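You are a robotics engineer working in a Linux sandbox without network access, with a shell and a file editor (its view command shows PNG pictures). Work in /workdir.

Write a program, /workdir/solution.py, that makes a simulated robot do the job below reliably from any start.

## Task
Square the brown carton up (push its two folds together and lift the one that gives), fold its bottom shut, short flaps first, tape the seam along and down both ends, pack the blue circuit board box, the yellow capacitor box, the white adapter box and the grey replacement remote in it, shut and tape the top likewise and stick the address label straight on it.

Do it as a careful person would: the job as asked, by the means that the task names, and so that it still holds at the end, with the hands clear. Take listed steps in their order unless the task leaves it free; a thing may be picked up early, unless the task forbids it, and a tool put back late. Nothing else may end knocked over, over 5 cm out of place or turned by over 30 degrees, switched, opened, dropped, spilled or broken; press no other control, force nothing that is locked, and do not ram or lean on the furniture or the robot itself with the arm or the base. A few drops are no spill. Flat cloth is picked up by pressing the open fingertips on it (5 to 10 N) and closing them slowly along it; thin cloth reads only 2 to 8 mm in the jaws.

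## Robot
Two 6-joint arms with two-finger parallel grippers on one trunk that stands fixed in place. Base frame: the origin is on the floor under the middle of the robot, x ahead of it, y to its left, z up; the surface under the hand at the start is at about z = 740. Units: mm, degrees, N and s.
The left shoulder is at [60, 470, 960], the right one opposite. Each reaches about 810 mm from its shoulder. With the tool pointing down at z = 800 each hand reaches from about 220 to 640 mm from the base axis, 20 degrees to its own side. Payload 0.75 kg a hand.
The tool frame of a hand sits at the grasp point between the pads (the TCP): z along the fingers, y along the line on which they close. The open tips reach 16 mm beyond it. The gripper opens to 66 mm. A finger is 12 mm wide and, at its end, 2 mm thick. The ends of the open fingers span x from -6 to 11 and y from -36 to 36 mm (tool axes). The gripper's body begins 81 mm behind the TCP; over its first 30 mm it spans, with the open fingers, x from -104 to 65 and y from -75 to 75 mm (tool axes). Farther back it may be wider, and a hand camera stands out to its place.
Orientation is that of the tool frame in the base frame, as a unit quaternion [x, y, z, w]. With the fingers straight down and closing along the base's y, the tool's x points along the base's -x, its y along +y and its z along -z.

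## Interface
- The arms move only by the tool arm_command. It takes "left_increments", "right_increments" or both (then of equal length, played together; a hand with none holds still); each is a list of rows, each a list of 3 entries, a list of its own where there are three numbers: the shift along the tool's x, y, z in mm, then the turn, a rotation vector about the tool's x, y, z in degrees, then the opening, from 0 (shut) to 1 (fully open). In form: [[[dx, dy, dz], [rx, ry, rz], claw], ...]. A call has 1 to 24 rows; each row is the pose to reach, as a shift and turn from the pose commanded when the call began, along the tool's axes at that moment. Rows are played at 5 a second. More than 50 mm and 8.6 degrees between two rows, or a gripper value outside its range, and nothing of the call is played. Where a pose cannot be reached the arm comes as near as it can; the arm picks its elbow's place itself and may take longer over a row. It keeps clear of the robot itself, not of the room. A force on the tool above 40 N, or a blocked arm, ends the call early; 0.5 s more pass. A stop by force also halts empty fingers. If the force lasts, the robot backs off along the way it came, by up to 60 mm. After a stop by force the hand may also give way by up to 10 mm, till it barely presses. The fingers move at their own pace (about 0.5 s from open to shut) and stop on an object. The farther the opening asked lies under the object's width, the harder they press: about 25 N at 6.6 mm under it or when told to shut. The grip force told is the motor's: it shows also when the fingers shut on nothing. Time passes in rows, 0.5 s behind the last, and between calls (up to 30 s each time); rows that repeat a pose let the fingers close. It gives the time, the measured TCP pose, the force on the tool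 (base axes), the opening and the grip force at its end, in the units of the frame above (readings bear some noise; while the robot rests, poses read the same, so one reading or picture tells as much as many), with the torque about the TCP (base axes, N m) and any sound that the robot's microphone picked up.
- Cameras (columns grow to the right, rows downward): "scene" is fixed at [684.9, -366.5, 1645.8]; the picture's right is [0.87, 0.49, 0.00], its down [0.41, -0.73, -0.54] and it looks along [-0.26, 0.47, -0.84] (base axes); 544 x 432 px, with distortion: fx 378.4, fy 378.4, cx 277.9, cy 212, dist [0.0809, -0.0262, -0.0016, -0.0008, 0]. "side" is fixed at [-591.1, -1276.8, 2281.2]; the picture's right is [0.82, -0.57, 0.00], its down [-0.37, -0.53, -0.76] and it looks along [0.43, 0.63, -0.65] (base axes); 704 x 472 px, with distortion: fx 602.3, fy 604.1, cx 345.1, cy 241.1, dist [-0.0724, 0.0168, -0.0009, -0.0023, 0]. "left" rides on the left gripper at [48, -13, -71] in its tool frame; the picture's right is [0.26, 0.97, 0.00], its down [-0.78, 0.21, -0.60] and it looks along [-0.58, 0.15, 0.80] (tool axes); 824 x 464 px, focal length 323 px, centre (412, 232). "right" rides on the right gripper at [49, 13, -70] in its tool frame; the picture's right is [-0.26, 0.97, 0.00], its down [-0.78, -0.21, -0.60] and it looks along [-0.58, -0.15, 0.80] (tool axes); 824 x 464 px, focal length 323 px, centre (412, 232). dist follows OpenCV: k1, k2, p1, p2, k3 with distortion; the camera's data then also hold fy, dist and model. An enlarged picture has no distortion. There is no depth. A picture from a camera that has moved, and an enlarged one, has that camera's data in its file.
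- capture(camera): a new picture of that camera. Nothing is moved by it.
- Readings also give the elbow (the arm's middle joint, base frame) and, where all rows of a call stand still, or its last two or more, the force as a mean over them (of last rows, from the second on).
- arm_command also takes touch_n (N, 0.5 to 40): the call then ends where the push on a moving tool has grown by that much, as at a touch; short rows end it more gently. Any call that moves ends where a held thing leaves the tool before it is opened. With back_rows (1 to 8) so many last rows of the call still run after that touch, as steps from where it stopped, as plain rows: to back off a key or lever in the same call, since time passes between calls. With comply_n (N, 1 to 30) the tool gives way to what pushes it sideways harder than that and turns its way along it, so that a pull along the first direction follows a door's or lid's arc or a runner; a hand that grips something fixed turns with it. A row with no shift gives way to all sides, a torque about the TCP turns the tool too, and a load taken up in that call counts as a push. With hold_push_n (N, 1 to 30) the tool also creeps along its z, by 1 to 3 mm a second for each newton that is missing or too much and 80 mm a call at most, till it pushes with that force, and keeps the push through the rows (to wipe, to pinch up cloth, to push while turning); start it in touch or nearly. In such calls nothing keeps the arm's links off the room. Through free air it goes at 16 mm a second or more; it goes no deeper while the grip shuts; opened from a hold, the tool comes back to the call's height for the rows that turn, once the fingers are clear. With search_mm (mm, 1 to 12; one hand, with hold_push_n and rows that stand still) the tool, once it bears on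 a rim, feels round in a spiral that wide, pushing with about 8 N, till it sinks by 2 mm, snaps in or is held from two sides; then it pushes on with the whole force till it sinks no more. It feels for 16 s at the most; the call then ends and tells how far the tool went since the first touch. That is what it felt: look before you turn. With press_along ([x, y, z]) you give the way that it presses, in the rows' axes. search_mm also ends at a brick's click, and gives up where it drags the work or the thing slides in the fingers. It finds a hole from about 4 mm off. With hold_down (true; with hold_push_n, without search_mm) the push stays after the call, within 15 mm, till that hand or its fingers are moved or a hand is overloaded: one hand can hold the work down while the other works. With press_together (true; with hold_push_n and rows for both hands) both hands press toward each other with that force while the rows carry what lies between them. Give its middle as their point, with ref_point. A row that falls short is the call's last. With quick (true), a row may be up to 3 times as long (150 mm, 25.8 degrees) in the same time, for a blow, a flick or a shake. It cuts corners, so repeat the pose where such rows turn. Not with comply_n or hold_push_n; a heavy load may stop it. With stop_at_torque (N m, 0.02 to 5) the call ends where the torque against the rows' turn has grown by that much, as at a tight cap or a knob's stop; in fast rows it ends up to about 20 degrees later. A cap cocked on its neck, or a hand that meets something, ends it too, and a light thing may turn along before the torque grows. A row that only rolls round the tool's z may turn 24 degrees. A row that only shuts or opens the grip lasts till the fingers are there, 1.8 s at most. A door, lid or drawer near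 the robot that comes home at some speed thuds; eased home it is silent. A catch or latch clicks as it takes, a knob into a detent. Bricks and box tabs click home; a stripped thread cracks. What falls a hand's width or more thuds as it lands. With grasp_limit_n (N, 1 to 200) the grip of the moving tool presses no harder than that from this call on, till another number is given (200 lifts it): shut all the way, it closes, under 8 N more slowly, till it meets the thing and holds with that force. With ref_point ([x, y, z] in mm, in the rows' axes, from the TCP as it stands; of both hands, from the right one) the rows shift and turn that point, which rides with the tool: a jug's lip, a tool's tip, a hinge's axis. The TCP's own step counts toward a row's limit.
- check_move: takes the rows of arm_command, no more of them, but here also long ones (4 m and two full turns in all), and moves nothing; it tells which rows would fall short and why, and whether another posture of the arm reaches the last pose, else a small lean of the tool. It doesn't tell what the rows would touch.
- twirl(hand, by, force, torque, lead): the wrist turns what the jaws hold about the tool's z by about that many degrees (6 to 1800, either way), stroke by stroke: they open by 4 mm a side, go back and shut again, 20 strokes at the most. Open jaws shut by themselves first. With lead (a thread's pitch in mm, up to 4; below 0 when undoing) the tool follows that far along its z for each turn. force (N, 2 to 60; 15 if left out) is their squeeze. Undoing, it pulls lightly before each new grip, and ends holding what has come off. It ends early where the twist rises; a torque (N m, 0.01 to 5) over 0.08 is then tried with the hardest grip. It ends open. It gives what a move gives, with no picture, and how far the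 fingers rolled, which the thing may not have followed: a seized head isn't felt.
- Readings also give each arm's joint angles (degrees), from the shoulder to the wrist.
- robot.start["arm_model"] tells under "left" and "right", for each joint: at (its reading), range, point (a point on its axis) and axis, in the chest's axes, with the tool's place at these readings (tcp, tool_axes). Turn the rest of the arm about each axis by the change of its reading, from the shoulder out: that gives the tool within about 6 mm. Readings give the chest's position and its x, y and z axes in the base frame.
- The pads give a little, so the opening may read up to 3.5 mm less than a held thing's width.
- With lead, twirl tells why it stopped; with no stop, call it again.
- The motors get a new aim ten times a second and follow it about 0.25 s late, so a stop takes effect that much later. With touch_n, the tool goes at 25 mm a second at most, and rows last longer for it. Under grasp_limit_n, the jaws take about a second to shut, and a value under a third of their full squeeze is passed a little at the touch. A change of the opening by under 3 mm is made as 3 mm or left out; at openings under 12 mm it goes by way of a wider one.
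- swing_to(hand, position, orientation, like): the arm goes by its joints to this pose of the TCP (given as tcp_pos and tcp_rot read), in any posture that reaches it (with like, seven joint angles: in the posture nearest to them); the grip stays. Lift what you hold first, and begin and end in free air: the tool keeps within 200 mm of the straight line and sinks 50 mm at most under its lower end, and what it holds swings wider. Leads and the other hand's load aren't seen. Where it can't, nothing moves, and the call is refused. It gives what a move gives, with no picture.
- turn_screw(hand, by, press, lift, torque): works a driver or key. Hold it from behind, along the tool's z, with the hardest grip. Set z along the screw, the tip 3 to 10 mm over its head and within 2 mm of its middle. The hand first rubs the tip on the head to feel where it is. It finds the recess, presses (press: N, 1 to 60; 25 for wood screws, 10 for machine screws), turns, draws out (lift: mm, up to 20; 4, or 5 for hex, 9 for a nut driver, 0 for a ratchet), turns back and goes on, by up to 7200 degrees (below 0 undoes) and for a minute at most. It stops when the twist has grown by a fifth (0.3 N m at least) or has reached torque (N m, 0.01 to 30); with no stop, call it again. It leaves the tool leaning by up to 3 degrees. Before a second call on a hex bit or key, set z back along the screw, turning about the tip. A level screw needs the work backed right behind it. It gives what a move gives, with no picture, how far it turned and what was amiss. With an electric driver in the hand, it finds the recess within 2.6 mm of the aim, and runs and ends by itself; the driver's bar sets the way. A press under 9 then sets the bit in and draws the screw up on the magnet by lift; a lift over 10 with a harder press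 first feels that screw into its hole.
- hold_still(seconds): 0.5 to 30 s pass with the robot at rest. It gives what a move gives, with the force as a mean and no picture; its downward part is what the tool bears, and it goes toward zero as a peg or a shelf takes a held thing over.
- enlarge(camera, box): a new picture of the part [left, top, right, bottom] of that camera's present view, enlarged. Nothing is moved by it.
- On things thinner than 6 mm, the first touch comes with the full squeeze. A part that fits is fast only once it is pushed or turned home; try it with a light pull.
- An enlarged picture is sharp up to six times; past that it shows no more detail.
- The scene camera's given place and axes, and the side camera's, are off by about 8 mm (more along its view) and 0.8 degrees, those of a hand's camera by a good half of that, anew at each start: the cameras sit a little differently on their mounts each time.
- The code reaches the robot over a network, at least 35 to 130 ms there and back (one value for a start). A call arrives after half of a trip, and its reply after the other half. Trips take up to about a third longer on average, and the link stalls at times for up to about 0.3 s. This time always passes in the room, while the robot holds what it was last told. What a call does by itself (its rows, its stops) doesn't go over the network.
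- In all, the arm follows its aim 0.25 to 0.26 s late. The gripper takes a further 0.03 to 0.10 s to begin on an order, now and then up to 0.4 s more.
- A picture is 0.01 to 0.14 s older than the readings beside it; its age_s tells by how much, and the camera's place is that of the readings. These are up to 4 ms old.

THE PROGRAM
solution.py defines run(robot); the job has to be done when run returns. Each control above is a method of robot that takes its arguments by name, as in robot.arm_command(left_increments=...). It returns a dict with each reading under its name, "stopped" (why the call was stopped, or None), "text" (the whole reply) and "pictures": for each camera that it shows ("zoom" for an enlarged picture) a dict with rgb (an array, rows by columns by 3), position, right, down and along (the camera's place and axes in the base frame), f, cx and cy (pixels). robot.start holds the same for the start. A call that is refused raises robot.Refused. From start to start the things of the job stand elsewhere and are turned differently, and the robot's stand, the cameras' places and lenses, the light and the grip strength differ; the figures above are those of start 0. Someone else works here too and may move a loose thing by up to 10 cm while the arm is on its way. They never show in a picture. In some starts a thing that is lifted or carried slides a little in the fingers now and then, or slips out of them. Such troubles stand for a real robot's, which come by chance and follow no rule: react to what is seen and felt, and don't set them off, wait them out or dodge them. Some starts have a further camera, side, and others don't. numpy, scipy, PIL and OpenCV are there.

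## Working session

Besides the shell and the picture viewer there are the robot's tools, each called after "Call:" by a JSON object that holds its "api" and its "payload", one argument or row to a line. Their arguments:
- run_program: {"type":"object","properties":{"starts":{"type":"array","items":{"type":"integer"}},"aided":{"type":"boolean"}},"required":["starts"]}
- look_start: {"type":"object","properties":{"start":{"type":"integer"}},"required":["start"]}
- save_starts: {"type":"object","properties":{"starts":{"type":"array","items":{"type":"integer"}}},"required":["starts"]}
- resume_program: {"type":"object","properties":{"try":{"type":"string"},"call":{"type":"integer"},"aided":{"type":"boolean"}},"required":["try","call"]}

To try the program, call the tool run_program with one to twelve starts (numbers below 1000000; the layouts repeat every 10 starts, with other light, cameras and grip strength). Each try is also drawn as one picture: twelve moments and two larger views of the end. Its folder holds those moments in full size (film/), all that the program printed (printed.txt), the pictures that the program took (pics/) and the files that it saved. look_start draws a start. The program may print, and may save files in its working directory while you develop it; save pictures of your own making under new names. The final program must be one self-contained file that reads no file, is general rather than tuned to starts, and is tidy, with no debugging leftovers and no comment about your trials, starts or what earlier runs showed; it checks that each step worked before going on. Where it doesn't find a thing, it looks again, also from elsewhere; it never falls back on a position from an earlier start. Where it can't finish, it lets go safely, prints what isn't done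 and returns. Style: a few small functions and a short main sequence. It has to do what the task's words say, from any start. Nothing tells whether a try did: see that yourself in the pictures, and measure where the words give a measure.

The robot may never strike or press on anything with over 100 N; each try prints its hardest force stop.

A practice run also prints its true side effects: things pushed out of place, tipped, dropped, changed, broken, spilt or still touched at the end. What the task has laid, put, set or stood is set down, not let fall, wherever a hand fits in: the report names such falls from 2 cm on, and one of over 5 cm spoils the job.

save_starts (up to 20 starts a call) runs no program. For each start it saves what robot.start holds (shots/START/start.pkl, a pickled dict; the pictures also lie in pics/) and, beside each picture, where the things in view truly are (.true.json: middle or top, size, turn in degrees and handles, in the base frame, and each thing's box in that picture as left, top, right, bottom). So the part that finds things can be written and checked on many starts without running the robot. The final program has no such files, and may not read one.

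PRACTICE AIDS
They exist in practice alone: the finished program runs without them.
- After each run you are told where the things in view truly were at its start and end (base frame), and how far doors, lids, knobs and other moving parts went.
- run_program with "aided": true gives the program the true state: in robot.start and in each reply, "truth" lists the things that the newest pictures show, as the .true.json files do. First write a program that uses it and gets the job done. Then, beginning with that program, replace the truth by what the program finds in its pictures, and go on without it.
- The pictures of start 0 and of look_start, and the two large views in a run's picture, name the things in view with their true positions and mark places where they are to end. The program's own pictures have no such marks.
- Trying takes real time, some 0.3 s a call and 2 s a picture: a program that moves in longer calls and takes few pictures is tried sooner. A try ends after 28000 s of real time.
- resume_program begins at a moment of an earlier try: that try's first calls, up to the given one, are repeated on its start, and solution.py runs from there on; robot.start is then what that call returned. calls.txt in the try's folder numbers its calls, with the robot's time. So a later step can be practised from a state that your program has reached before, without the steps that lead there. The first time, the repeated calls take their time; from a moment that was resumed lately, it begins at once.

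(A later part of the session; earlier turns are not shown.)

```bash
cd /workdir/dev && wc -l src/*.py && cat src/6_tape.py
```

```text
  338 src/1_base.py
  146 src/2_see.py
  158 src/3_find.py
  137 src/4_gun.py
  386 src/5_carton.py
   86 src/6_tape.py
  227 src/7_pack.py
   74 src/8_main.py
 1552 total


# ---------------------------------------------------------------- taping

def roller(bot, box, x, z, lean, forth=0, down=0, aside=0):
    """The way that has the gun's roller at a place by the seam, pushing there."""
    G, push = box.axes @ np.column_stack([-Z, X, -Y]) @ turn(Z * lean), box.axes @ (forth, 0, -down)
    moment = np.cross(bot.grip[0], push @ G) - np.cross((85, 17, 0), GUN_WEIGHT * Z @ G)
    rocked = turn(-Z * np.clip(0.5 + ROCKING * moment[2], -7, 7)) @ bot.grip[1]
    return gun_way((bot.grip[0], rocked), box.at(x, aside, z + 6), G, push)


def lay_tape(bot, box):
    """Roll the tape up the far end, along the seam and down the near end, and cut it."""
    def roll(*stations):
        bot.go('right', *[roller(bot, box, *station) for station in stations], step=4, swing=2.5)

    bot.go('right', roller(bot, box, 140, 40, 14, aside=-80), roller(bot, box, 145, -20, 14), step=20)
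    feel_gun(bot)
    bot.go('right', roller(bot, box, 140, -52, 12), step=10)
    bot.settle('right')
    probe('near')
    roll((124, -52, 12), (124, -52, 12, -6), (124, -25, 13, -6, -3), (124, -2, 17, -6, -3))
    probe('far')
    feel_gun(bot)
    lag = max(0, 5 + bot.arm['right'].p[2] - bot.pose('right')[0][2])
    roll((121, 15 + lag, 17, -3, -3), (110, 17 + lag, 16, -1), (106, 12, 15, 0, 11))
    probe('corner')
    roll((42, 12, 16, -1, 11))
    probe('along')
    feel_gun(bot)
    bot.shift('left', Z * 30, Z * 70 + box.y * 120)
    roll((10, 12, 18, -1, 11), (-25, 12, 27, -1, 10))
    bot.go('left', box.poke(30, 78, 38, -65, 45), box.poke(30, 48, 23, -65, 45))
    bot.go('left', box.poke(30, 48, 8, -65, 45, push=-Z * 15), step=5)
    roll((-102, 12, 45, -1, 8), (-108, 15, 50, -1, 2), (-135, 14, 55))
    feel_gun(bot)
    roll((-135, -16, 55))
    bot.settle('right')
    probe('edge')
    roll((-123, -17, 55))
    probe('touch')
    roll((-123, -18, 55, 6))
    probe('press')
    roll((-123, -46, 55, 6))
    probe('down')
    roll((-130, -48, 40, 3), (-134, -50, 16, 3))
    probe('cut')
    roll((-148, -45, 14))
    bot.go('right', roller(bot, box, -200, -10, 35, aside=-170))
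    bot.shift('left', Z * 50)


def shows_tape(view, box, start, direction, length):
    """Whether the face of the carton is redder in its middle than at both sides, nearly all along a stretch."""
    red = view.sample(view.colours(), grid(start - box.y * 60, box.y, direction * 2, 121, length // 2))[..., 1]
    note('tape', np.percentile(red[:, 48:73].mean(1) - np.c_[red[:, :18], red[:, -18:]].mean(1), (0, 15, 50, 100)) * 100)
    seen('tape', (0,), 0, [view], {0: [grid(start - box.y * 60, box.y * 120, direction * length, 2, 2).reshape(-1, 3)]})
    return np.mean(red[:, 48:73].mean(1) - np.c_[red[:, :18], red[:, -18:]].mean(1) > 0.018) > 0.85


def is_taped(bot):
    """Look at the seam from above, and at each end from beside it."""
    box = see_box(bot, SHUT)
    found = [shows_tape(bot.look('scene', box.at(0, 0, 0), 140), box, box.at(-100, 0, 4), box.x, 200)]
    for side, end in zip(SHOULDER, (-1, 1)):
        wall = box.at(112 * end, 0, -14)
        bot.travel(side, watching(box.at(180 * end, -90 * end, 45), wall))
        found.append(shows_tape(bot.look(side, wall, 90), box, wall, -Z, 32))
    rest(bot)
    return all(found)


def shut_and_tape(bot):
    """The left fingers hold both long flaps down, astride the seam, while the right hand works the gun."""
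    clear_gun_away(bot)
    box = fold_flaps(bot)
    bot.travel('left', box.poke(-75, 0, 100, 0, 40, 0.7), box.rim + 115)
    bot.settle('left')
    bot.go('left', box.poke(-75, 0, 60, 0, 40, 0.7), box.poke(-75, 0, 13, 0, 40, 0.7, -Z * 20), step=6)
    probe('straddle')
    fetch_gun(bot)
    lay_tape(bot, box)
    park_gun(bot)
    if not is_taped(bot):
        raise Trouble('the tape is not seen all along the seam and down both ends')
```

```bash
cd /workdir/dev && cat src/1_base.py && cat x2.py && cat mk2.py
```

```text
"""Squares up a flat carton, shuts and tapes its bottom, packs it, shuts and tapes its top and labels it.

Units are mm, degrees, N and s; poses are in the base frame. The arms and cameras are first calibrated
against each other. Every later step finds its work in fresh pictures and is checked before the next.
"""
import contextlib
import itertools
import re
from collections import namedtuple

import cv2
import numpy as np
from numpy.linalg import norm
from scipy.optimize import least_squares
from scipy.spatial.transform import Rotation

X, Y, Z = np.eye(3)
TABLE = 740


class Trouble(Exception):
    """A step has failed."""


class Missing(Trouble):
    """A thing is not found on the bench."""


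def tries(trouble, count=3):
    """Count the tries of a loop that is left on success."""
    yield from range(count)
    raise Trouble(trouble)


# ---------------------------------------------------------------- geometry

def vec(*values):
    return np.array(values if len(values) > 1 else values[0], float)


def unit(v):
    return v / norm(v)


def sin(angle):
    return np.sin(np.radians(angle))


def cos(angle):
    return np.cos(np.radians(angle))


def turn(rotvec):
    return Rotation.from_rotvec(rotvec, degrees=True).as_matrix()


def rotvec(R):
    return Rotation.from_matrix(R).as_rotvec(degrees=True)


def heading(azimuth):
    return vec(cos(azimuth), sin(azimuth), 0)


def azimuth(v):
    return np.degrees(np.arctan2(v[1], v[0]))


def frame(z, x):
    """Axes with the given z, and x as near as can be to the given one."""
    y = unit(np.cross(z, x))
    return np.column_stack([np.cross(y, unit(z)), y, unit(z)])


def leaning(toward, angle):
    """Tool axes with the fingers down and leaning toward a level direction; the jaws close across it."""
    return frame(toward * sin(angle) - Z * cos(angle), -toward * cos(angle) - Z * sin(angle))


# ---------------------------------------------------------------- arms

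SHOULDER = {'left': vec(60, 470, 960), 'right': vec(60, -470, 960)}
MIRROR = {'left': vec(-1, 1, 1, -1, 1, -1), 'right': np.ones(6)}
UPPER_ARM, FOREARM, HAND, TIP = vec(60, 0, 300), 300, 200, 16
LOWEST, HIGHEST = vec(-175, -104, 2, -175, 0, -175), vec(175, 70, 178, 175, 126, 175)
STIFFNESS = vec(2.7, 4.6, 4.0, 1.3, 4.0, 0.25)    # N m per degree
JAWS = 66

Way = namedtuple('Way', 'p R claw push', defaults=(None,) * 4)    # what is None stays as it is


def lifted(way, height):
    return Way(way.p + Z * height, way.R, way.claw)


def backed(way, distance):
    return Way(way.p - way.R[:, 2] * distance, way.R, way.claw)


def tips(point, R, claw=None, push=None):
    """The way that has the fingers' very ends at a point."""
    return Way(point - R[:, 2] * TIP, R, claw, push)


def forward(side, q):
    """The joints' places and axes, and the tool's place and axes, at joint angles q."""
    places, axes, p, R = [], [], SHOULDER[side], np.eye(3)
    links = (0 * Z, UPPER_ARM, 0 * Z, FOREARM * Z, 0 * Z, HAND * Z)
    for angle, axis, link in zip(q, vec(Z, Y, Y, Z, Y, Z) * MIRROR[side][:, None], links):
        places.append(p)
        axes.append(R @ axis)
        R = R @ turn(axis * angle)
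        p = p + R @ link
    return vec(places), vec(axes), p, R


def inverse(side, p, R):
    """Joint angles, elbow up and wrist bent forward, for a pose of the tool; the arm stretches if it is too far."""
    def corner(a, b, opposite):
        return np.degrees(np.arccos(np.clip((a * a + b * b - opposite ** 2) / (2 * a * b), -1, 1)))
    wrist, upper, bent = p - R[:, 2] * HAND - SHOULDER[side], norm(UPPER_ARM), azimuth(UPPER_ARM[[2, 0]])
    q1 = azimuth(wrist)
    q2 = azimuth((wrist[2], norm(wrist[:2]))) - corner(upper, norm(wrist), FOREARM) - bent
    q3 = 180 - corner(upper, FOREARM, norm(wrist)) + bent
    M = (turn(Z * q1) @ turn(Y * (q2 + q3))).T @ R
    return vec(q1, q2, q3, azimuth(M[:, 2]), azimuth((M[2, 2], norm(M[2, :2]))), azimuth(M[2] * (-1, 1, 1))) * MIRROR[side]


def true_pose(side, q, fault):
    """Where the tool is when the motors read q; fault holds the joints' offsets and the shoulder's shift and tilt."""
    p, R = forward(side, q + fault[:6])[2:]
    tilt = turn([*fault[9:11], 0])
    return SHOULDER[side] + fault[6:9] + tilt @ (p - SHOULDER[side]), tilt @ R


class Arm:
    """What one arm has been asked to do, and the order that makes its soft joints do that."""

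    def __init__(self, side):
        self.side, self.fault, self.claw = side, np.zeros(17), 1
        self.weight, self.lever = 0, np.zeros(3)    # of a held tool, and from the hand to where that tool works
        self.source = None                          # the way at which a held thing was picked up
        self.adrift = False                         # a row has fallen short, so the robot's aim is not known

    def restart(self, q, sent):
        self.q, self.sent, self.push = q, sent, np.zeros(3)
        self.p, self.R = true_pose(self.side, q, self.fault)
        self.sense, self.trim = np.zeros(6), np.zeros(6)

    def joints(self, p, R):
        back, base = turn([*self.fault[9:11], 0]).T, SHOULDER[self.side]
        return inverse(self.side, base + back @ (p - base - self.fault[6:9]), back @ R) - self.fault[:6]

    def order(self, p, R, claw, push, share):
        """The pose to command so that the tool gets to p, R and pushes there, given sag and friction."""
        q = self.joints(p, R)
        if np.abs(q - self.q).max() > 60 or (q < LOWEST - 8).any() or (q > HIGHEST + 8).any():
            raise Trouble(f'the {self.side} hand cannot reach {p.round()}')
        self.sense = np.clip(self.sense + (q - self.q) / 0.15, -1, 1)
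        self.p, self.R, self.q, self.claw, self.push = p, R, q, claw, push
        places, axes, tool, _ = forward(self.side, q)
        spans = np.diff([*places[[1, 2, 4]], tool], axis=0) @ heading(azimuth(places[4] - places[0])) / 300
        sag = vec(0, 0.15 + spans @ (0.98, 0.7, 0.38), 0.28, 0, 0, 0)
        friction = vec(0.16, max(0.4, 0.6 + spans @ (0.36, 0.29, 0)), 0.42, 0.17, 0.24, 0.17)
        moments = np.cross(tool + R @ self.lever - places, push * share) + np.cross(tool - places, Z * self.weight)
        aim = q - sag + 0.9 * friction * self.sense + self.trim + (moments * axes).sum(1) / 1000 / STIFFNESS
        return (*forward(self.side, np.clip(aim, LOWEST + 1, HIGHEST - 1))[2:], claw)


def between(start, end, k):
    return start[0] + (end[0] - start[0]) * k, start[1] @ turn(rotvec(start[1].T @ end[1]) * k)


def steps_needed(start, end, shift, angle):
    return int(max(norm(end[0] - start[0]) / shift, norm(rotvec(start[1].T @ end[1])) / angle)) + 1


class Bot:
    """Moves the hands by true poses and takes calibrated pictures."""

    def __init__(self, robot):
        self.robot, self.reply = robot, robot.start
        self.scene_fault, self.cast = np.zeros(6), {}
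        self.gun = self.gun_home = None               # where the tape gun lies, and where it belongs
        self.taken = self.grip = None                 # how it was taken, and how it now sits in the hand
        self.place, self.rim = WORK_PLACE, ON_LEGS    # where the standing carton was left
        self.feeder = None                            # the middle and axes of the label on its feeder
        self.lifted = set()                           # the names of the things that have been in a hand
        self.arm = {side: Arm(side) for side in SHOULDER}
        self.restart()
        self.lens = {name: View(robot.start['pictures'][name]) for name in ('scene', *SHOULDER)}
        for side, arm in self.arm.items():
            self.lens[side] = self.lens[side].seen_from(*arm.sent)

    def restart(self):
        for side, arm in self.arm.items():
            R = Rotation.from_quat(self.reply[side + '_tcp_rot']).as_matrix()
            arm.restart(self.angles(side), (vec(self.reply[side + '_tcp_pos']), R))

    def angles(self, side):
        return np.delete(self.reply[side + '_joint angles'], 2)

    def pose(self, side):
        return true_pose(side, self.angles(side), self.arm[side].fault)

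    def width(self, side):
        return self.reply[side + '_width']

    def move(self, ways, step=30, swing=6):
        """Lead each hand through its list of ways, in step with the other; where a push gets too hard, ease it."""
        arms, legs = [self.arm[side] for side in ways], list(zip(*ways.values()))
        for share in (1, 0.5, 0):
            rows, ends = self.plan(arms, legs, share, step, swing)
            done = self.play(arms, rows)
            if done == len(rows):
                return
            legs = ends[done][0]
            if not ends[done][1] or 'force' not in self.reply['stopped']:
                break
        raise Trouble(self.reply['stopped'].split(';')[0])

    def plan(self, arms, legs, share, step, swing):
        """The rows of orders, and for each the legs that are left and whether a push is meant there."""
        rows, ends = [[arm.sent for arm in arms]], []
        for n, leg in enumerate(legs):
            starts = [Way(arm.p, arm.R, arm.claw, arm.push) for arm in arms]
            idle = [start if way.p is None else start._replace(push=0 * Z) for start, way in zip(starts, leg)]
            goals = [Way(*(old if new is None else new for old, new in zip(*pair))) for pair in zip(idle, leg)]
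            count = max(max(steps_needed(a, b, step, swing), int(norm(b.push - a.push) / 4)) for a, b in zip(starts, goals))
            for k in np.arange(1, count + 1) / count:
                last = rows[-1]
                orders = [arm.order(*between(a, b, k), b.claw, a.push + (b.push - a.push) * k, share)
                          for arm, a, b in zip(arms, starts, goals)]
                parts = max(steps_needed(a, b, 49, 8.5) for a, b in zip(last, orders))
                rows += [[(*between(a, b, (i + 1) / parts), b[2]) for a, b in zip(last, orders)] for i in range(parts)]
                ends += [([goals] + legs[n + 1:], any(way.push.any() for way in starts + goals))] * parts
        return rows[1:], ends

    def play(self, arms, rows):
        """The number of rows that were played to their end."""
        for first in range(0, len(rows), 24):
            increments, batch = {}, rows[first:first + 24]
            for arm, poses in zip(arms, zip(*batch)):
                p0, R0 = arm.sent
                increments[arm.side + '_increments'] = [
                    [((p - p0) @ R0).tolist(), rotvec(R0.T @ R).tolist(), float(claw)] for p, R, claw in poses]
            self.reply = self.robot.arm_command(**increments)
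            for arm, pose in zip(arms, batch[-1]):
                arm.sent = pose[:2]
                arm.adrift |= arm.side + ' hand out of reach' in self.reply['text']
            if self.reply['stopped']:
                self.restart()
                row = re.search(r'row (\d+)', self.reply['stopped'])
                return min(first + (int(row[1]) if row else 24), len(rows)) - 1
        return len(rows)

    def go(self, side, *ways, **pace):
        self.move({side: ways}, **pace)

    def both(self, *pairs, **pace):
        self.move(dict(zip(SHOULDER, zip(*pairs))), **pace)

    def shift(self, side, *shifts, **pace):
        self.go(side, *[Way(self.arm[side].p + shift) for shift in shifts], **pace)

    def grasp(self, side, claw=0):
        """Shut or open the jaws, and tell how far apart they end."""
        self.go(side, Way(claw=claw), *[Way()] * 4)
        return self.width(side)

    def settle(self, *sides):
        """In free air, take out what the model of sag and friction has missed."""
        for side in sides * 2:
            arm = self.arm[side]
            if norm(self.pose(side)[0] - arm.p) > 1.5:
                miss = arm.q - self.angles(side)
                clear = np.abs(miss) > 0.1
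                arm.trim = np.clip(arm.trim + clear * miss * np.where(miss * arm.sense > 0, 1, 0.3), -2, 2)
                arm.sense = np.where(clear, np.sign(miss), arm.sense)
                self.go(side, Way())

    def travel(self, side, way, height=1030):
        """Up to a safe height, over by the joints, and down to the way."""
        def raised(p, R):
            p = vec(p[0], p[1], max(p[2], height))
            wrist = p - R[:, 2] * HAND - SHOULDER[side]
            return p - heading(azimuth(wrist)) * max(0, norm(wrist[:2]) - np.sqrt(565 ** 2 - wrist[2] ** 2)), R
        arm = self.arm[side]
        q0, q1 = arm.joints(*raised(arm.p, arm.R)), arm.joints(*raised(way.p, way.R))
        shares = np.linspace(0, 1, int(np.abs(q1 - q0).max() / 5) + 2)
        over = [Way(*raised(*true_pose(side, q0 + (q1 - q0) * k, arm.fault))) for k in shares]
        arm.trim = np.zeros(6)
        self.go(side, *over, Way(claw=way.claw), step=40, swing=8)
        if arm.adrift:
            self.swing(side, arm.q)
        self.go(side, way, step=40, swing=8)

    def swing(self, side, q):
        """Let the robot find its own way to a posture."""
        p, R = forward(side, q)[2:]
        self.reply = self.robot.swing_to(hand=side, position=p.tolist(), orientation=Rotation.from_matrix(R).as_quat().tolist(),
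                                         like=np.insert(q, 2, 0).tolist())
        self.arm[side].restart(q, (p, R))
        self.arm[side].adrift = False

    def wait(self, seconds):
        for _ in range(seconds // 15):
            self.reply = self.robot.hold_still(seconds=15)

    def level(self, height):
        """The calibration leaves all heights open by a common amount; take that much off them."""
        self.scene_fault[2] -= height
        for arm in self.arm.values():
            arm.fault[8] -= height
            arm.p = arm.p - Z * height

    def camera(self, name, q=None):
        """Where a camera is told to be and where it truly is, both as a frame that its lens is fixed in."""
        if name == 'scene':
            told = self.lens[name].place
            return (told, np.eye(3)), (told + self.scene_fault[:3], turn(self.scene_fault[3:]))
        q, fault = self.angles(name) if q is None else q, self.arm[name].fault
        p, R = true_pose(name, q, fault)
        return forward(name, q)[2:], (p + R @ fault[11:14], R @ turn(fault[14:]))

    def look(self, name, middle, radius):
        """An enlarged view of a ball in space, or None if that camera does not see its middle."""
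        told, true = self.camera(name)
        lens = self.lens[name] if name == 'scene' else self.lens[name].moved_to(*true)
        size = vec(lens.rgb.shape[1::-1])
        spot, depth = lens.project(middle), lens.depth(middle)
        if depth < 30 or (spot < 0).any() or (spot > size).any():
            return None
        half = np.clip(lens.f * radius / depth, size[0] / 12, size / 2)
        spot = np.clip(spot, half, size - half)
        box = [int(v) for v in (*(spot - half), *(spot + half))]
        picture = self.robot.enlarge(camera=name, box=box)['pictures']['zoom']
        return View({**picture, 'cast': self.cast.get(name)}).seen_from(*told).moved_to(*true)
STAGES = [s[1:] for s in STEPS]
HEAR = False
#!/usr/bin/env python3
"""mk2.py exp.py [run_dir_prefix:stage ...]: src/*.py + dbg.py + exp.py -> solution.py (with the states to resume from)"""
import sys, pickle, glob, py_compile, os
os.chdir('/workdir/dev')
src = ''.join(open(f).read() for f in sorted(glob.glob('src/*.py'))) + open('dbg.py').read() + open(sys.argv[1]).read() + open('fakes.py').read()
R = {}
for a in sys.argv[2:]:
    pre, stage = a.split(':')
    for d in sorted(glob.glob(f'/workdir/runs/{pre}*')):
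        for k, n, state in pickle.load(open(d + '/marks.pkl', 'rb')):
            if k == int(stage):
                st = pickle.loads(state)[2]; R[round(st['reply']['time_s'], 1)] = state; print('resume', os.path.basename(d), 'call', n, 'stage', k)
src = src.replace('RESUME = None', 'RESUME = ' + repr(R))
open('../solution.py', 'w').write(src); py_compile.compile('../solution.py', doraise=True)
```

```bash
cd /workdir/dev && cat dry2.py && cat dbg.py && cat src/8_main.py && diff src_073/6_tape.py src/6_tape.py
```

```text
#!/usr/bin/env python3
"""dry2.py: check reach etc. of ../solution.py on an ideal fake robot; vision is replaced by exp's FAKE hooks"""
import sys, os, pickle, json, glob, io, contextlib
os.makedirs('/tmp/dry', exist_ok=True); os.chdir('/tmp/dry')
S = {}; exec(open('/workdir/solution.py').read(), S); globals().update({k: v for k, v in S.items() if k[0] != '_'})
n = sys.argv[1] if len(sys.argv) > 1 else '3'
class Fake:
    Refused = KeyError
    def __init__(s):
        s.start = pickle.load(open(f'/workdir/shots/{n}/start.pkl', 'rb')); T = {}
        for f in glob.glob(f'/workdir/shots/{n}/pics/*.true.json'):
            for t in json.load(open(f))['things']: T[t['name']] = t
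        s.start['truth'] = list(T.values()); s.r = dict(s.start); s.k = 0; s.seen = set()
    def out(s, arms=()):
        for a in arms: s.r[a.side + '_joint angles'] = np.insert(a.q, 2, 0); s.r[a.side + '_width'] = S.get('FAKE_WIDTH', {}).get(a.side, 0) if a.claw == 0 else a.claw * 66
        s.r['stopped'] = None; s.r['text'] = ''; s.r['pictures'] = {**s.start['pictures'], 'zoom': s.start['pictures']['scene']}; return dict(s.r)
    def arm_command(s, **kw): s.k += 1; s.r['time_s'] += len(list(kw.values())[0]) * .2 + .6; return s.out(S['BOT'].arm.values())
    def capture(s, **kw): return s.out()
    enlarge = hold_still = swing_to = capture
order = Arm.order; worst = {}
def checked(self, p, R, claw, push, share):
    q = self.joints(p, R); w = p - R[:, 2] * 200 - SHOULDER[self.side]; d = norm(w); m = min((q - LOWEST)[[0, 1, 2, 3, 5]].min(), (HIGHEST - q).min())
    low = min((p + R @ vec(x, y, z))[2] for x, y, z in ((-104, 0, -97), (65, 0, -76), (0, 75, -90), (0, -75, -90)))
    bad = max(d - 578, (14 - q[4]), 4 - m, np.abs(q - self.q).max() - 30, 735 - low)
    if bad > 0:
        st = [f for f in traceback.extract_stack() if f.filename == '<string>' and f.name not in ('move', 'plan', 'press', 'go', 'both', 'shift', 'travel', '<listcomp>', 'run', 'order', 'trace_move', 'roll')]; key = (self.side, *[f'{f.name}:{f.lineno}' for f in st[-2:]])
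        if bad > worst.get(key, (0,))[0]: worst[key] = (bad, f'p={p.round()} reach {d:.0f} low {low:.0f} q={q.round()}')
    return order(self, p, R, claw, push, share)
Arm.order = checked; S['DRY'] = True
if 'fake' in S: S['fake']()
buf = io.StringIO()
with contextlib.redirect_stdout(buf): f = Fake(); S['run'](f)
for k, v in worst.items(): print(*k, v[1])
L = buf.getvalue(); i = max(L.find('TROUBLE'), L.find('Traceback'), L.find('File "')); print(L[i:][:900] if i >= 0 else '', 'dry done', f.k, 'calls', round(f.r['time_s']), 's')


# ================================================================ development tail
import pickle, time, json, traceback
from PIL import Image
np.set_printoptions(precision=1, suppress=True, linewidth=220)
RESUME = None
say = print
def print(*a, **k):
    if globals().get('DRY'): return say(*a, **k)
    with open('log.txt', 'a') as f: say(*a, file=f, **k)
class Tap:
    def __init__(s, robot): s.r = robot; s.start = robot.start; s.Refused = robot.Refused; s.n = 0; s.truth = {}; s.fresh = {}; s.t = robot.start['time_s']; s.take(robot.start); s.views = []
    def take(s, r):
        for t in r.get('truth') or []: s.truth[t['name']] = s.fresh[t['name']] = t
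    def __getattr__(s, name):
        def call(**kw):
            r = getattr(s.r, name)(**kw); s.n += 1; s.take(r); s.t = r.get('time_s', s.t)
            if name in ('arm_command', 'swing_to', 'hold_still'):
                for l in r['text'].split('\n'):
                    if l and not l.startswith(('time_s', 'left_', 'right_', 'chest', 'elbow', 'stopped', 'left j', 'right j', 'stops so far', 'left joints', 'right joints')) and (HEAR or not l.startswith('heard: rip')): print('TXT', s.t, l[:130])
                if r['stopped']: print('STOP', s.t, r['stopped'][:130])
            return r
        return call
HEAR = False
def withdraw(bot, _w=withdraw):
    print('WITHDRAW', TAP.t, [f.name for f in traceback.extract_tb(LAST[0])][1:] if LAST else ''); probe('mishap', 'box', 'remote', 'gun', 'label')
    try: _w(bot)
    except Exception as e: print('WITHDRAW FAILED', repr(e)); raise
LAST = []
def _init(self, msg): Exception.__init__(self, msg); print('RAISE', msg, [f.name for f in traceback.extract_stack()[:-1] if f.name not in ('run', 'attempt', 'trace_move', '<module>')][-5:])
Trouble.__init__ = _init
def note(*a): print(*[np.round(v, 2) if isinstance(v, float) else v for v in a])
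def save(name, rgb): TAP.k = getattr(TAP.__class__, 'k', 0); Tap.k = Tap.__dict__.get('k', 0) + 1; Image.fromarray(rgb).save(f'{Tap.k:03d}_{name}.png')
SEEN = []
def overlay(view, shape):
    im = view.rgb.copy()
    for p in sum(shape.values(), []): cv2.polylines(im, [cv2.convexHull(np.int32(view.project(p) * 16))], True, (0, 255, 255), 1, cv2.LINE_AA, 4)
    return im
def brief(*names):
    out = []
    for n, t in TAP.fresh.items():
        if n.startswith('brown carton') and 'carton' in names:
            if n == 'brown carton': out.insert(0, f"c{vec(t['centre']).astype(int)}y{t['yaw']:.0f}t{t['tilt']}")
            elif 'now' in t and (abs(t['now']) > 3) and not (n.endswith('wall') and any(o[0] == 'w' for o in out)): out.append(f"w{180 - t['now'] if 'back' in n else t['now']:.0f}" if n.endswith('wall') else f"{n.split()[2][0]}{n.split()[3][0]}{t['now']:.0f}")
        elif any(k in n for k in names if k != 'carton') and 'centre' in t and not n.startswith(('brown carton', 'goal')): out.append(f"{n[:6]}{vec(t['centre']).astype(int)}y{t.get('yaw')}t{t.get('tilt')}")
    return ' '.join(out)
def seen(tag, v, quality, views, shape):
    if globals().get('DRY'): return
    views = [w for w in views if w]; Tap.k = Tap.__dict__.get('k', 0) + 1
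    print(f'{Tap.k} {TAP.t:.0f}s', tag, vec(v), f'q{quality:.2f}', len(views), '|', brief('carton' if tag in ('lying', 'box') else 'gun' if tag in ('gun', 'held') else re.split('[ _]', tag)[0]))
    ims = [cv2.resize(overlay(w, shape), (w.rgb.shape[1] * 432 // w.rgb.shape[0], 432)) for w in views]
    if ims: Image.fromarray(np.hstack(ims)).save(f'{Tap.k:03d}_{tag}.jpg', quality=88)
    pickle.dump((tag, v, [w.__dict__ for w in views], dict(TAP.fresh)), open(f'{Tap.k:03d}_{tag}.pkl', 'wb')); TAP.fresh = {}
PROBE = True
def probe(tag, *names, radius=230):
    if globals().get('DRY') or not PROBE: return
    TAP.fresh = {}; Tap.k = Tap.__dict__.get('k', 0) + 1; b = BOT; busy = [h for h in SHOULDER if norm(b.arm[h].p[:2] - (430, 0)) < 300] or ['left']
    v = b.look('scene', sum(b.arm[h].p for h in busy) / len(busy) * (.5, .5, .5) + vec(215, 0, 410), radius)
    if v: Image.fromarray(v.rgb).save(f'{Tap.k:03d}_{tag}.jpg', quality=88)
    print(f'{Tap.k} {TAP.t:.0f}s', tag, *[f"{h[0]}:e{(b.pose(h)[0] - b.arm[h].p).round().astype(int)}F{vec(b.reply[h + '_force']).round().astype(int)}w{b.width(h):.0f}" for h in busy], true_gun() if b.arm['right'].weight > 0 else '', brief('carton', *names)); TAP.fresh = {}
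def find(view, thing, around, radius, ignore=None, _find=find):
    p, a, q = _find(view, thing, around, radius, ignore); L, W = thing.marks[0][2:4]
    seen(thing.name + f'_r{radius}', (*p, a), q, [view], {0: [p + lattice((-L / 2, L / 2), (-W / 2, W / 2), (0,)) @ turn(Z * a).T]}); return p, a, q
def true_box():
    t = TAP.truth['brown carton']; h = (t['yaw'] + 115) % 180 - 115; c = vec(t['centre']); y = heading(h + 90)
    return c + y * 75 + Z * 57.5, turn(Z * h)
def true_gun():
    t = TAP.fresh.get('red tape gun')
    if not t: return ''
    c = vec(t['centre']); h = vec(t['handles'][0]) - c; G0 = BOT.pose('right')[1] @ BOT.grip[1].T
    def res(v):
        G = turn(v) @ G0; x = G[:, 0]; e = heading(t['yaw'])
        return [*(G @ vec(-93.6, -17.5, 0) - h), 2 * (np.degrees(np.arccos(G[2, 2])) - t['tilt']), (x[0] * e[1] - x[1] * e[0]) * 200, 0.01 * (v @ G0[:, 0])]
    G = turn(least_squares(res, np.zeros(3)).x) @ G0; o, B = true_box(); O = (c - G @ vec(-141.5, 50.5, 0) - o) @ B; g = B.T @ G
    return f"ROLLER{O.round().astype(int)} lean{azimuth((-g[2, 0], g[0, 0])):.0f} tilt{np.degrees(np.arcsin(g[2, 2])):.0f} yaw{azimuth((-g[1, 2], g[0, 2])):.0f}"
TRACE = []
def trace_move(self, ways, _move=Bot.move, **pace):
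    if not TRACE or globals().get('DRY'): return _move(self, ways, **pace)
    legs = list(zip(*ways.values()))
    for i in range(0, len(legs), TRACE[0]):
        _move(self, dict(zip(ways, zip(*legs[i:i + TRACE[0]]))), **pace); probe('t')
Bot.move = trace_move
def run(robot):
    global TAP, BOT
    TAP = Tap(robot); MARKS = []
    if RESUME and robot.start['time_s'] > 1:
        t = robot.start['time_s']; n, k0, state, truth = pickle.loads(RESUME[min(RESUME, key=lambda s: abs(s - t + 0.2) + 5 * np.abs(vec(pickle.loads(RESUME[s])[2]['reply']['right_joint angles']) - robot.start.get('right_joint angles', 0)).max() * ('right_joint angles' in robot.start))]); bot = Bot.__new__(Bot); TAP.n = n; TAP.truth = truth
        bot.__dict__.update(state); bot.robot = TAP
        bot.arm = {h: Arm(h) for h in SHOULDER}
        for h in SHOULDER: bot.arm[h].__dict__.update(state['arm'][h])
        bot.lens = {}
        for h, d in state['lens'].items(): bot.lens[h] = View.__new__(View); bot.lens[h].__dict__.update(d); bot.lens[h].rgb = bot.lens[h].picture['rgb'] = np.zeros(d['shape'], np.uint8)
    else: bot = Bot(TAP); k0 = 0
    BOT = bot
    def mark(k):
        st = {a: v for a, v in bot.__dict__.items() if a != 'robot'}; st['arm'] = {h: a.__dict__ for h, a in bot.arm.items()}; st['reply'] = {a: v for a, v in bot.reply.items() if a not in ('pictures', 'truth', 'arm_model')}
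        st['lens'] = {h: dict(f=v.f, place=v.place, axes=v.axes, shape=v.rgb.shape, picture={a: w for a, w in v.picture.items() if a != 'rgb'}) for h, v in bot.lens.items()}
        MARKS.append((k, TAP.n, pickle.dumps((TAP.n, k, st, TAP.truth)))); pickle.dump(MARKS, open('marks.pkl', 'wb'))
    try:
        for k, stage in enumerate(STAGES):
            if k >= k0:
                mark(k); print('--', k, stage[0].__name__)
                if not attempt(bot, *stage): raise Trouble('given up')
        mark(len(STAGES))
    except Trouble as e: print('TROUBLE at stage', k, TAP.t, e); say('TROUBLE at stage', k, TAP.t, e, [f.name for f in traceback.extract_tb(e.__traceback__)][1:-1])
    except Exception: say('stage', k, traceback.format_exc()[-700:])


# ---------------------------------------------------------------- the job

STEPS = [
    ('calibrate arms and cameras', calibrate),
    ('clear the tape gun away', clear_gun_away),
    ('measure the height of the bench', level_bench),
    ('open the carton', open_carton),
    ('square the carton', square_carton),
    ('stand it bottom up', stand_up),
    ('shut and tape the bottom', shut_and_tape),
    ('turn the carton over', turn_over),
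    ('spread the top flaps', open_top),
    ('find the label feeder', see_feeder),
    ('pack the blue box', pack, BLUE_BOX, 0, 8, 0 * Y),
    ('pack the yellow box', pack, YELLOW_BOX, 69, 8, -20 * Y),
    ('pack the white box', pack, WHITE_BOX, -69, 8, 20 * Y),
    ('pack the remote', pack, REMOTE, 0, 41, 8 * X),
    ('shut and tape the top', shut_and_tape),
    ('put the tape gun back', return_gun),
    ('stick the label on', stick_label)]


def withdraw(bot):
    """After a mishap, put back what is still held and get both hands clear."""
    for side, arm in reversed(bot.arm.items()):
        arm.restart(bot.angles(side), arm.sent)
        held = bot.width(side) > 12
        if side == 'right' and bot.grip and held:
            bot.shift(side, Z * 80, step=15)
            park_gun(bot)
        elif arm.source and held:
            bot.travel(side, backed(arm.source, 80)._replace(claw=0))
            lower(bot, side, arm.source, 30)
            let_go(bot, side)
        else:
            if side == 'right' and bot.grip:
                bot.gun = bot.grip = None
            arm.source, arm.weight, arm.lever = None, 0, 0 * Z
            bot.grasp(side, max(arm.claw, 0.3))
            bot.shift(side, Z * 10 - arm.R[:, 2] * 30, step=10)
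    rest(bot)


def recover(bot):
    """Withdraw; if that fails again and again, leave the way out to the robot."""
    for _ in range(3):
        with contextlib.suppress(Trouble, bot.robot.Refused):
            return withdraw(bot)
    for side, way in RESTING.items():
        with contextlib.suppress(Trouble, bot.robot.Refused):
            bot.swing(side, bot.arm[side].joints(way.p, way.R))


def attempt(bot, step, *details):
    """Do a step, starting it afresh after each mishap; tells whether it is done."""
    for _ in range(4):
        try:
            step(bot, *details)
            return True
        except (Trouble, bot.robot.Refused) as trouble:
            print(f'{step.__name__}: {trouble}')
            recover(bot)
    return False


def run(robot):
    bot = Bot(robot)
    for n, (_, *step) in enumerate(STEPS):
        if not attempt(bot, *step):
            print('Not done:', ', '.join(words for words, *_ in STEPS[n:]))
            return
    print('The carton is packed, taped and labelled.')
23c23
<     roll((124, -52, 12), (124, -52, 12, -6), (124, -25, 13, -6, -3), (124, -2, 22, -6, -3))
---
>     roll((124, -52, 12), (124, -52, 12, -6), (124, -25, 13, -6, -3), (124, -2, 17, -6, -3))
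25c25,29
<     roll((121, 15, 22, -3, -3), (110, 17, 22, -1), (108, 12, 22, 0, 9), (42, 12, 22, -1, 9.5))
---
>     feel_gun(bot)
>     lag = max(0, 5 + bot.arm['right'].p[2] - bot.pose('right')[0][2])
>     roll((121, 15 + lag, 17, -3, -3), (110, 17 + lag, 16, -1), (106, 12, 15, 0, 11))
>     probe('corner')
>     roll((42, 12, 16, -1, 11))
29c33
<     roll((-25, 12, 27, -1, 9.5))
---
>     roll((10, 12, 18, -1, 11), (-25, 12, 27, -1, 10))
55c59
<     return np.mean(red[:, 48:73].mean(1) - np.c_[red[:, :18], red[:, -18:]].mean(1) > 0.025) > 0.85
---
>     return np.mean(red[:, 48:73].mean(1) - np.c_[red[:, :18], red[:, -18:]].mean(1) > 0.018) > 0.85
```

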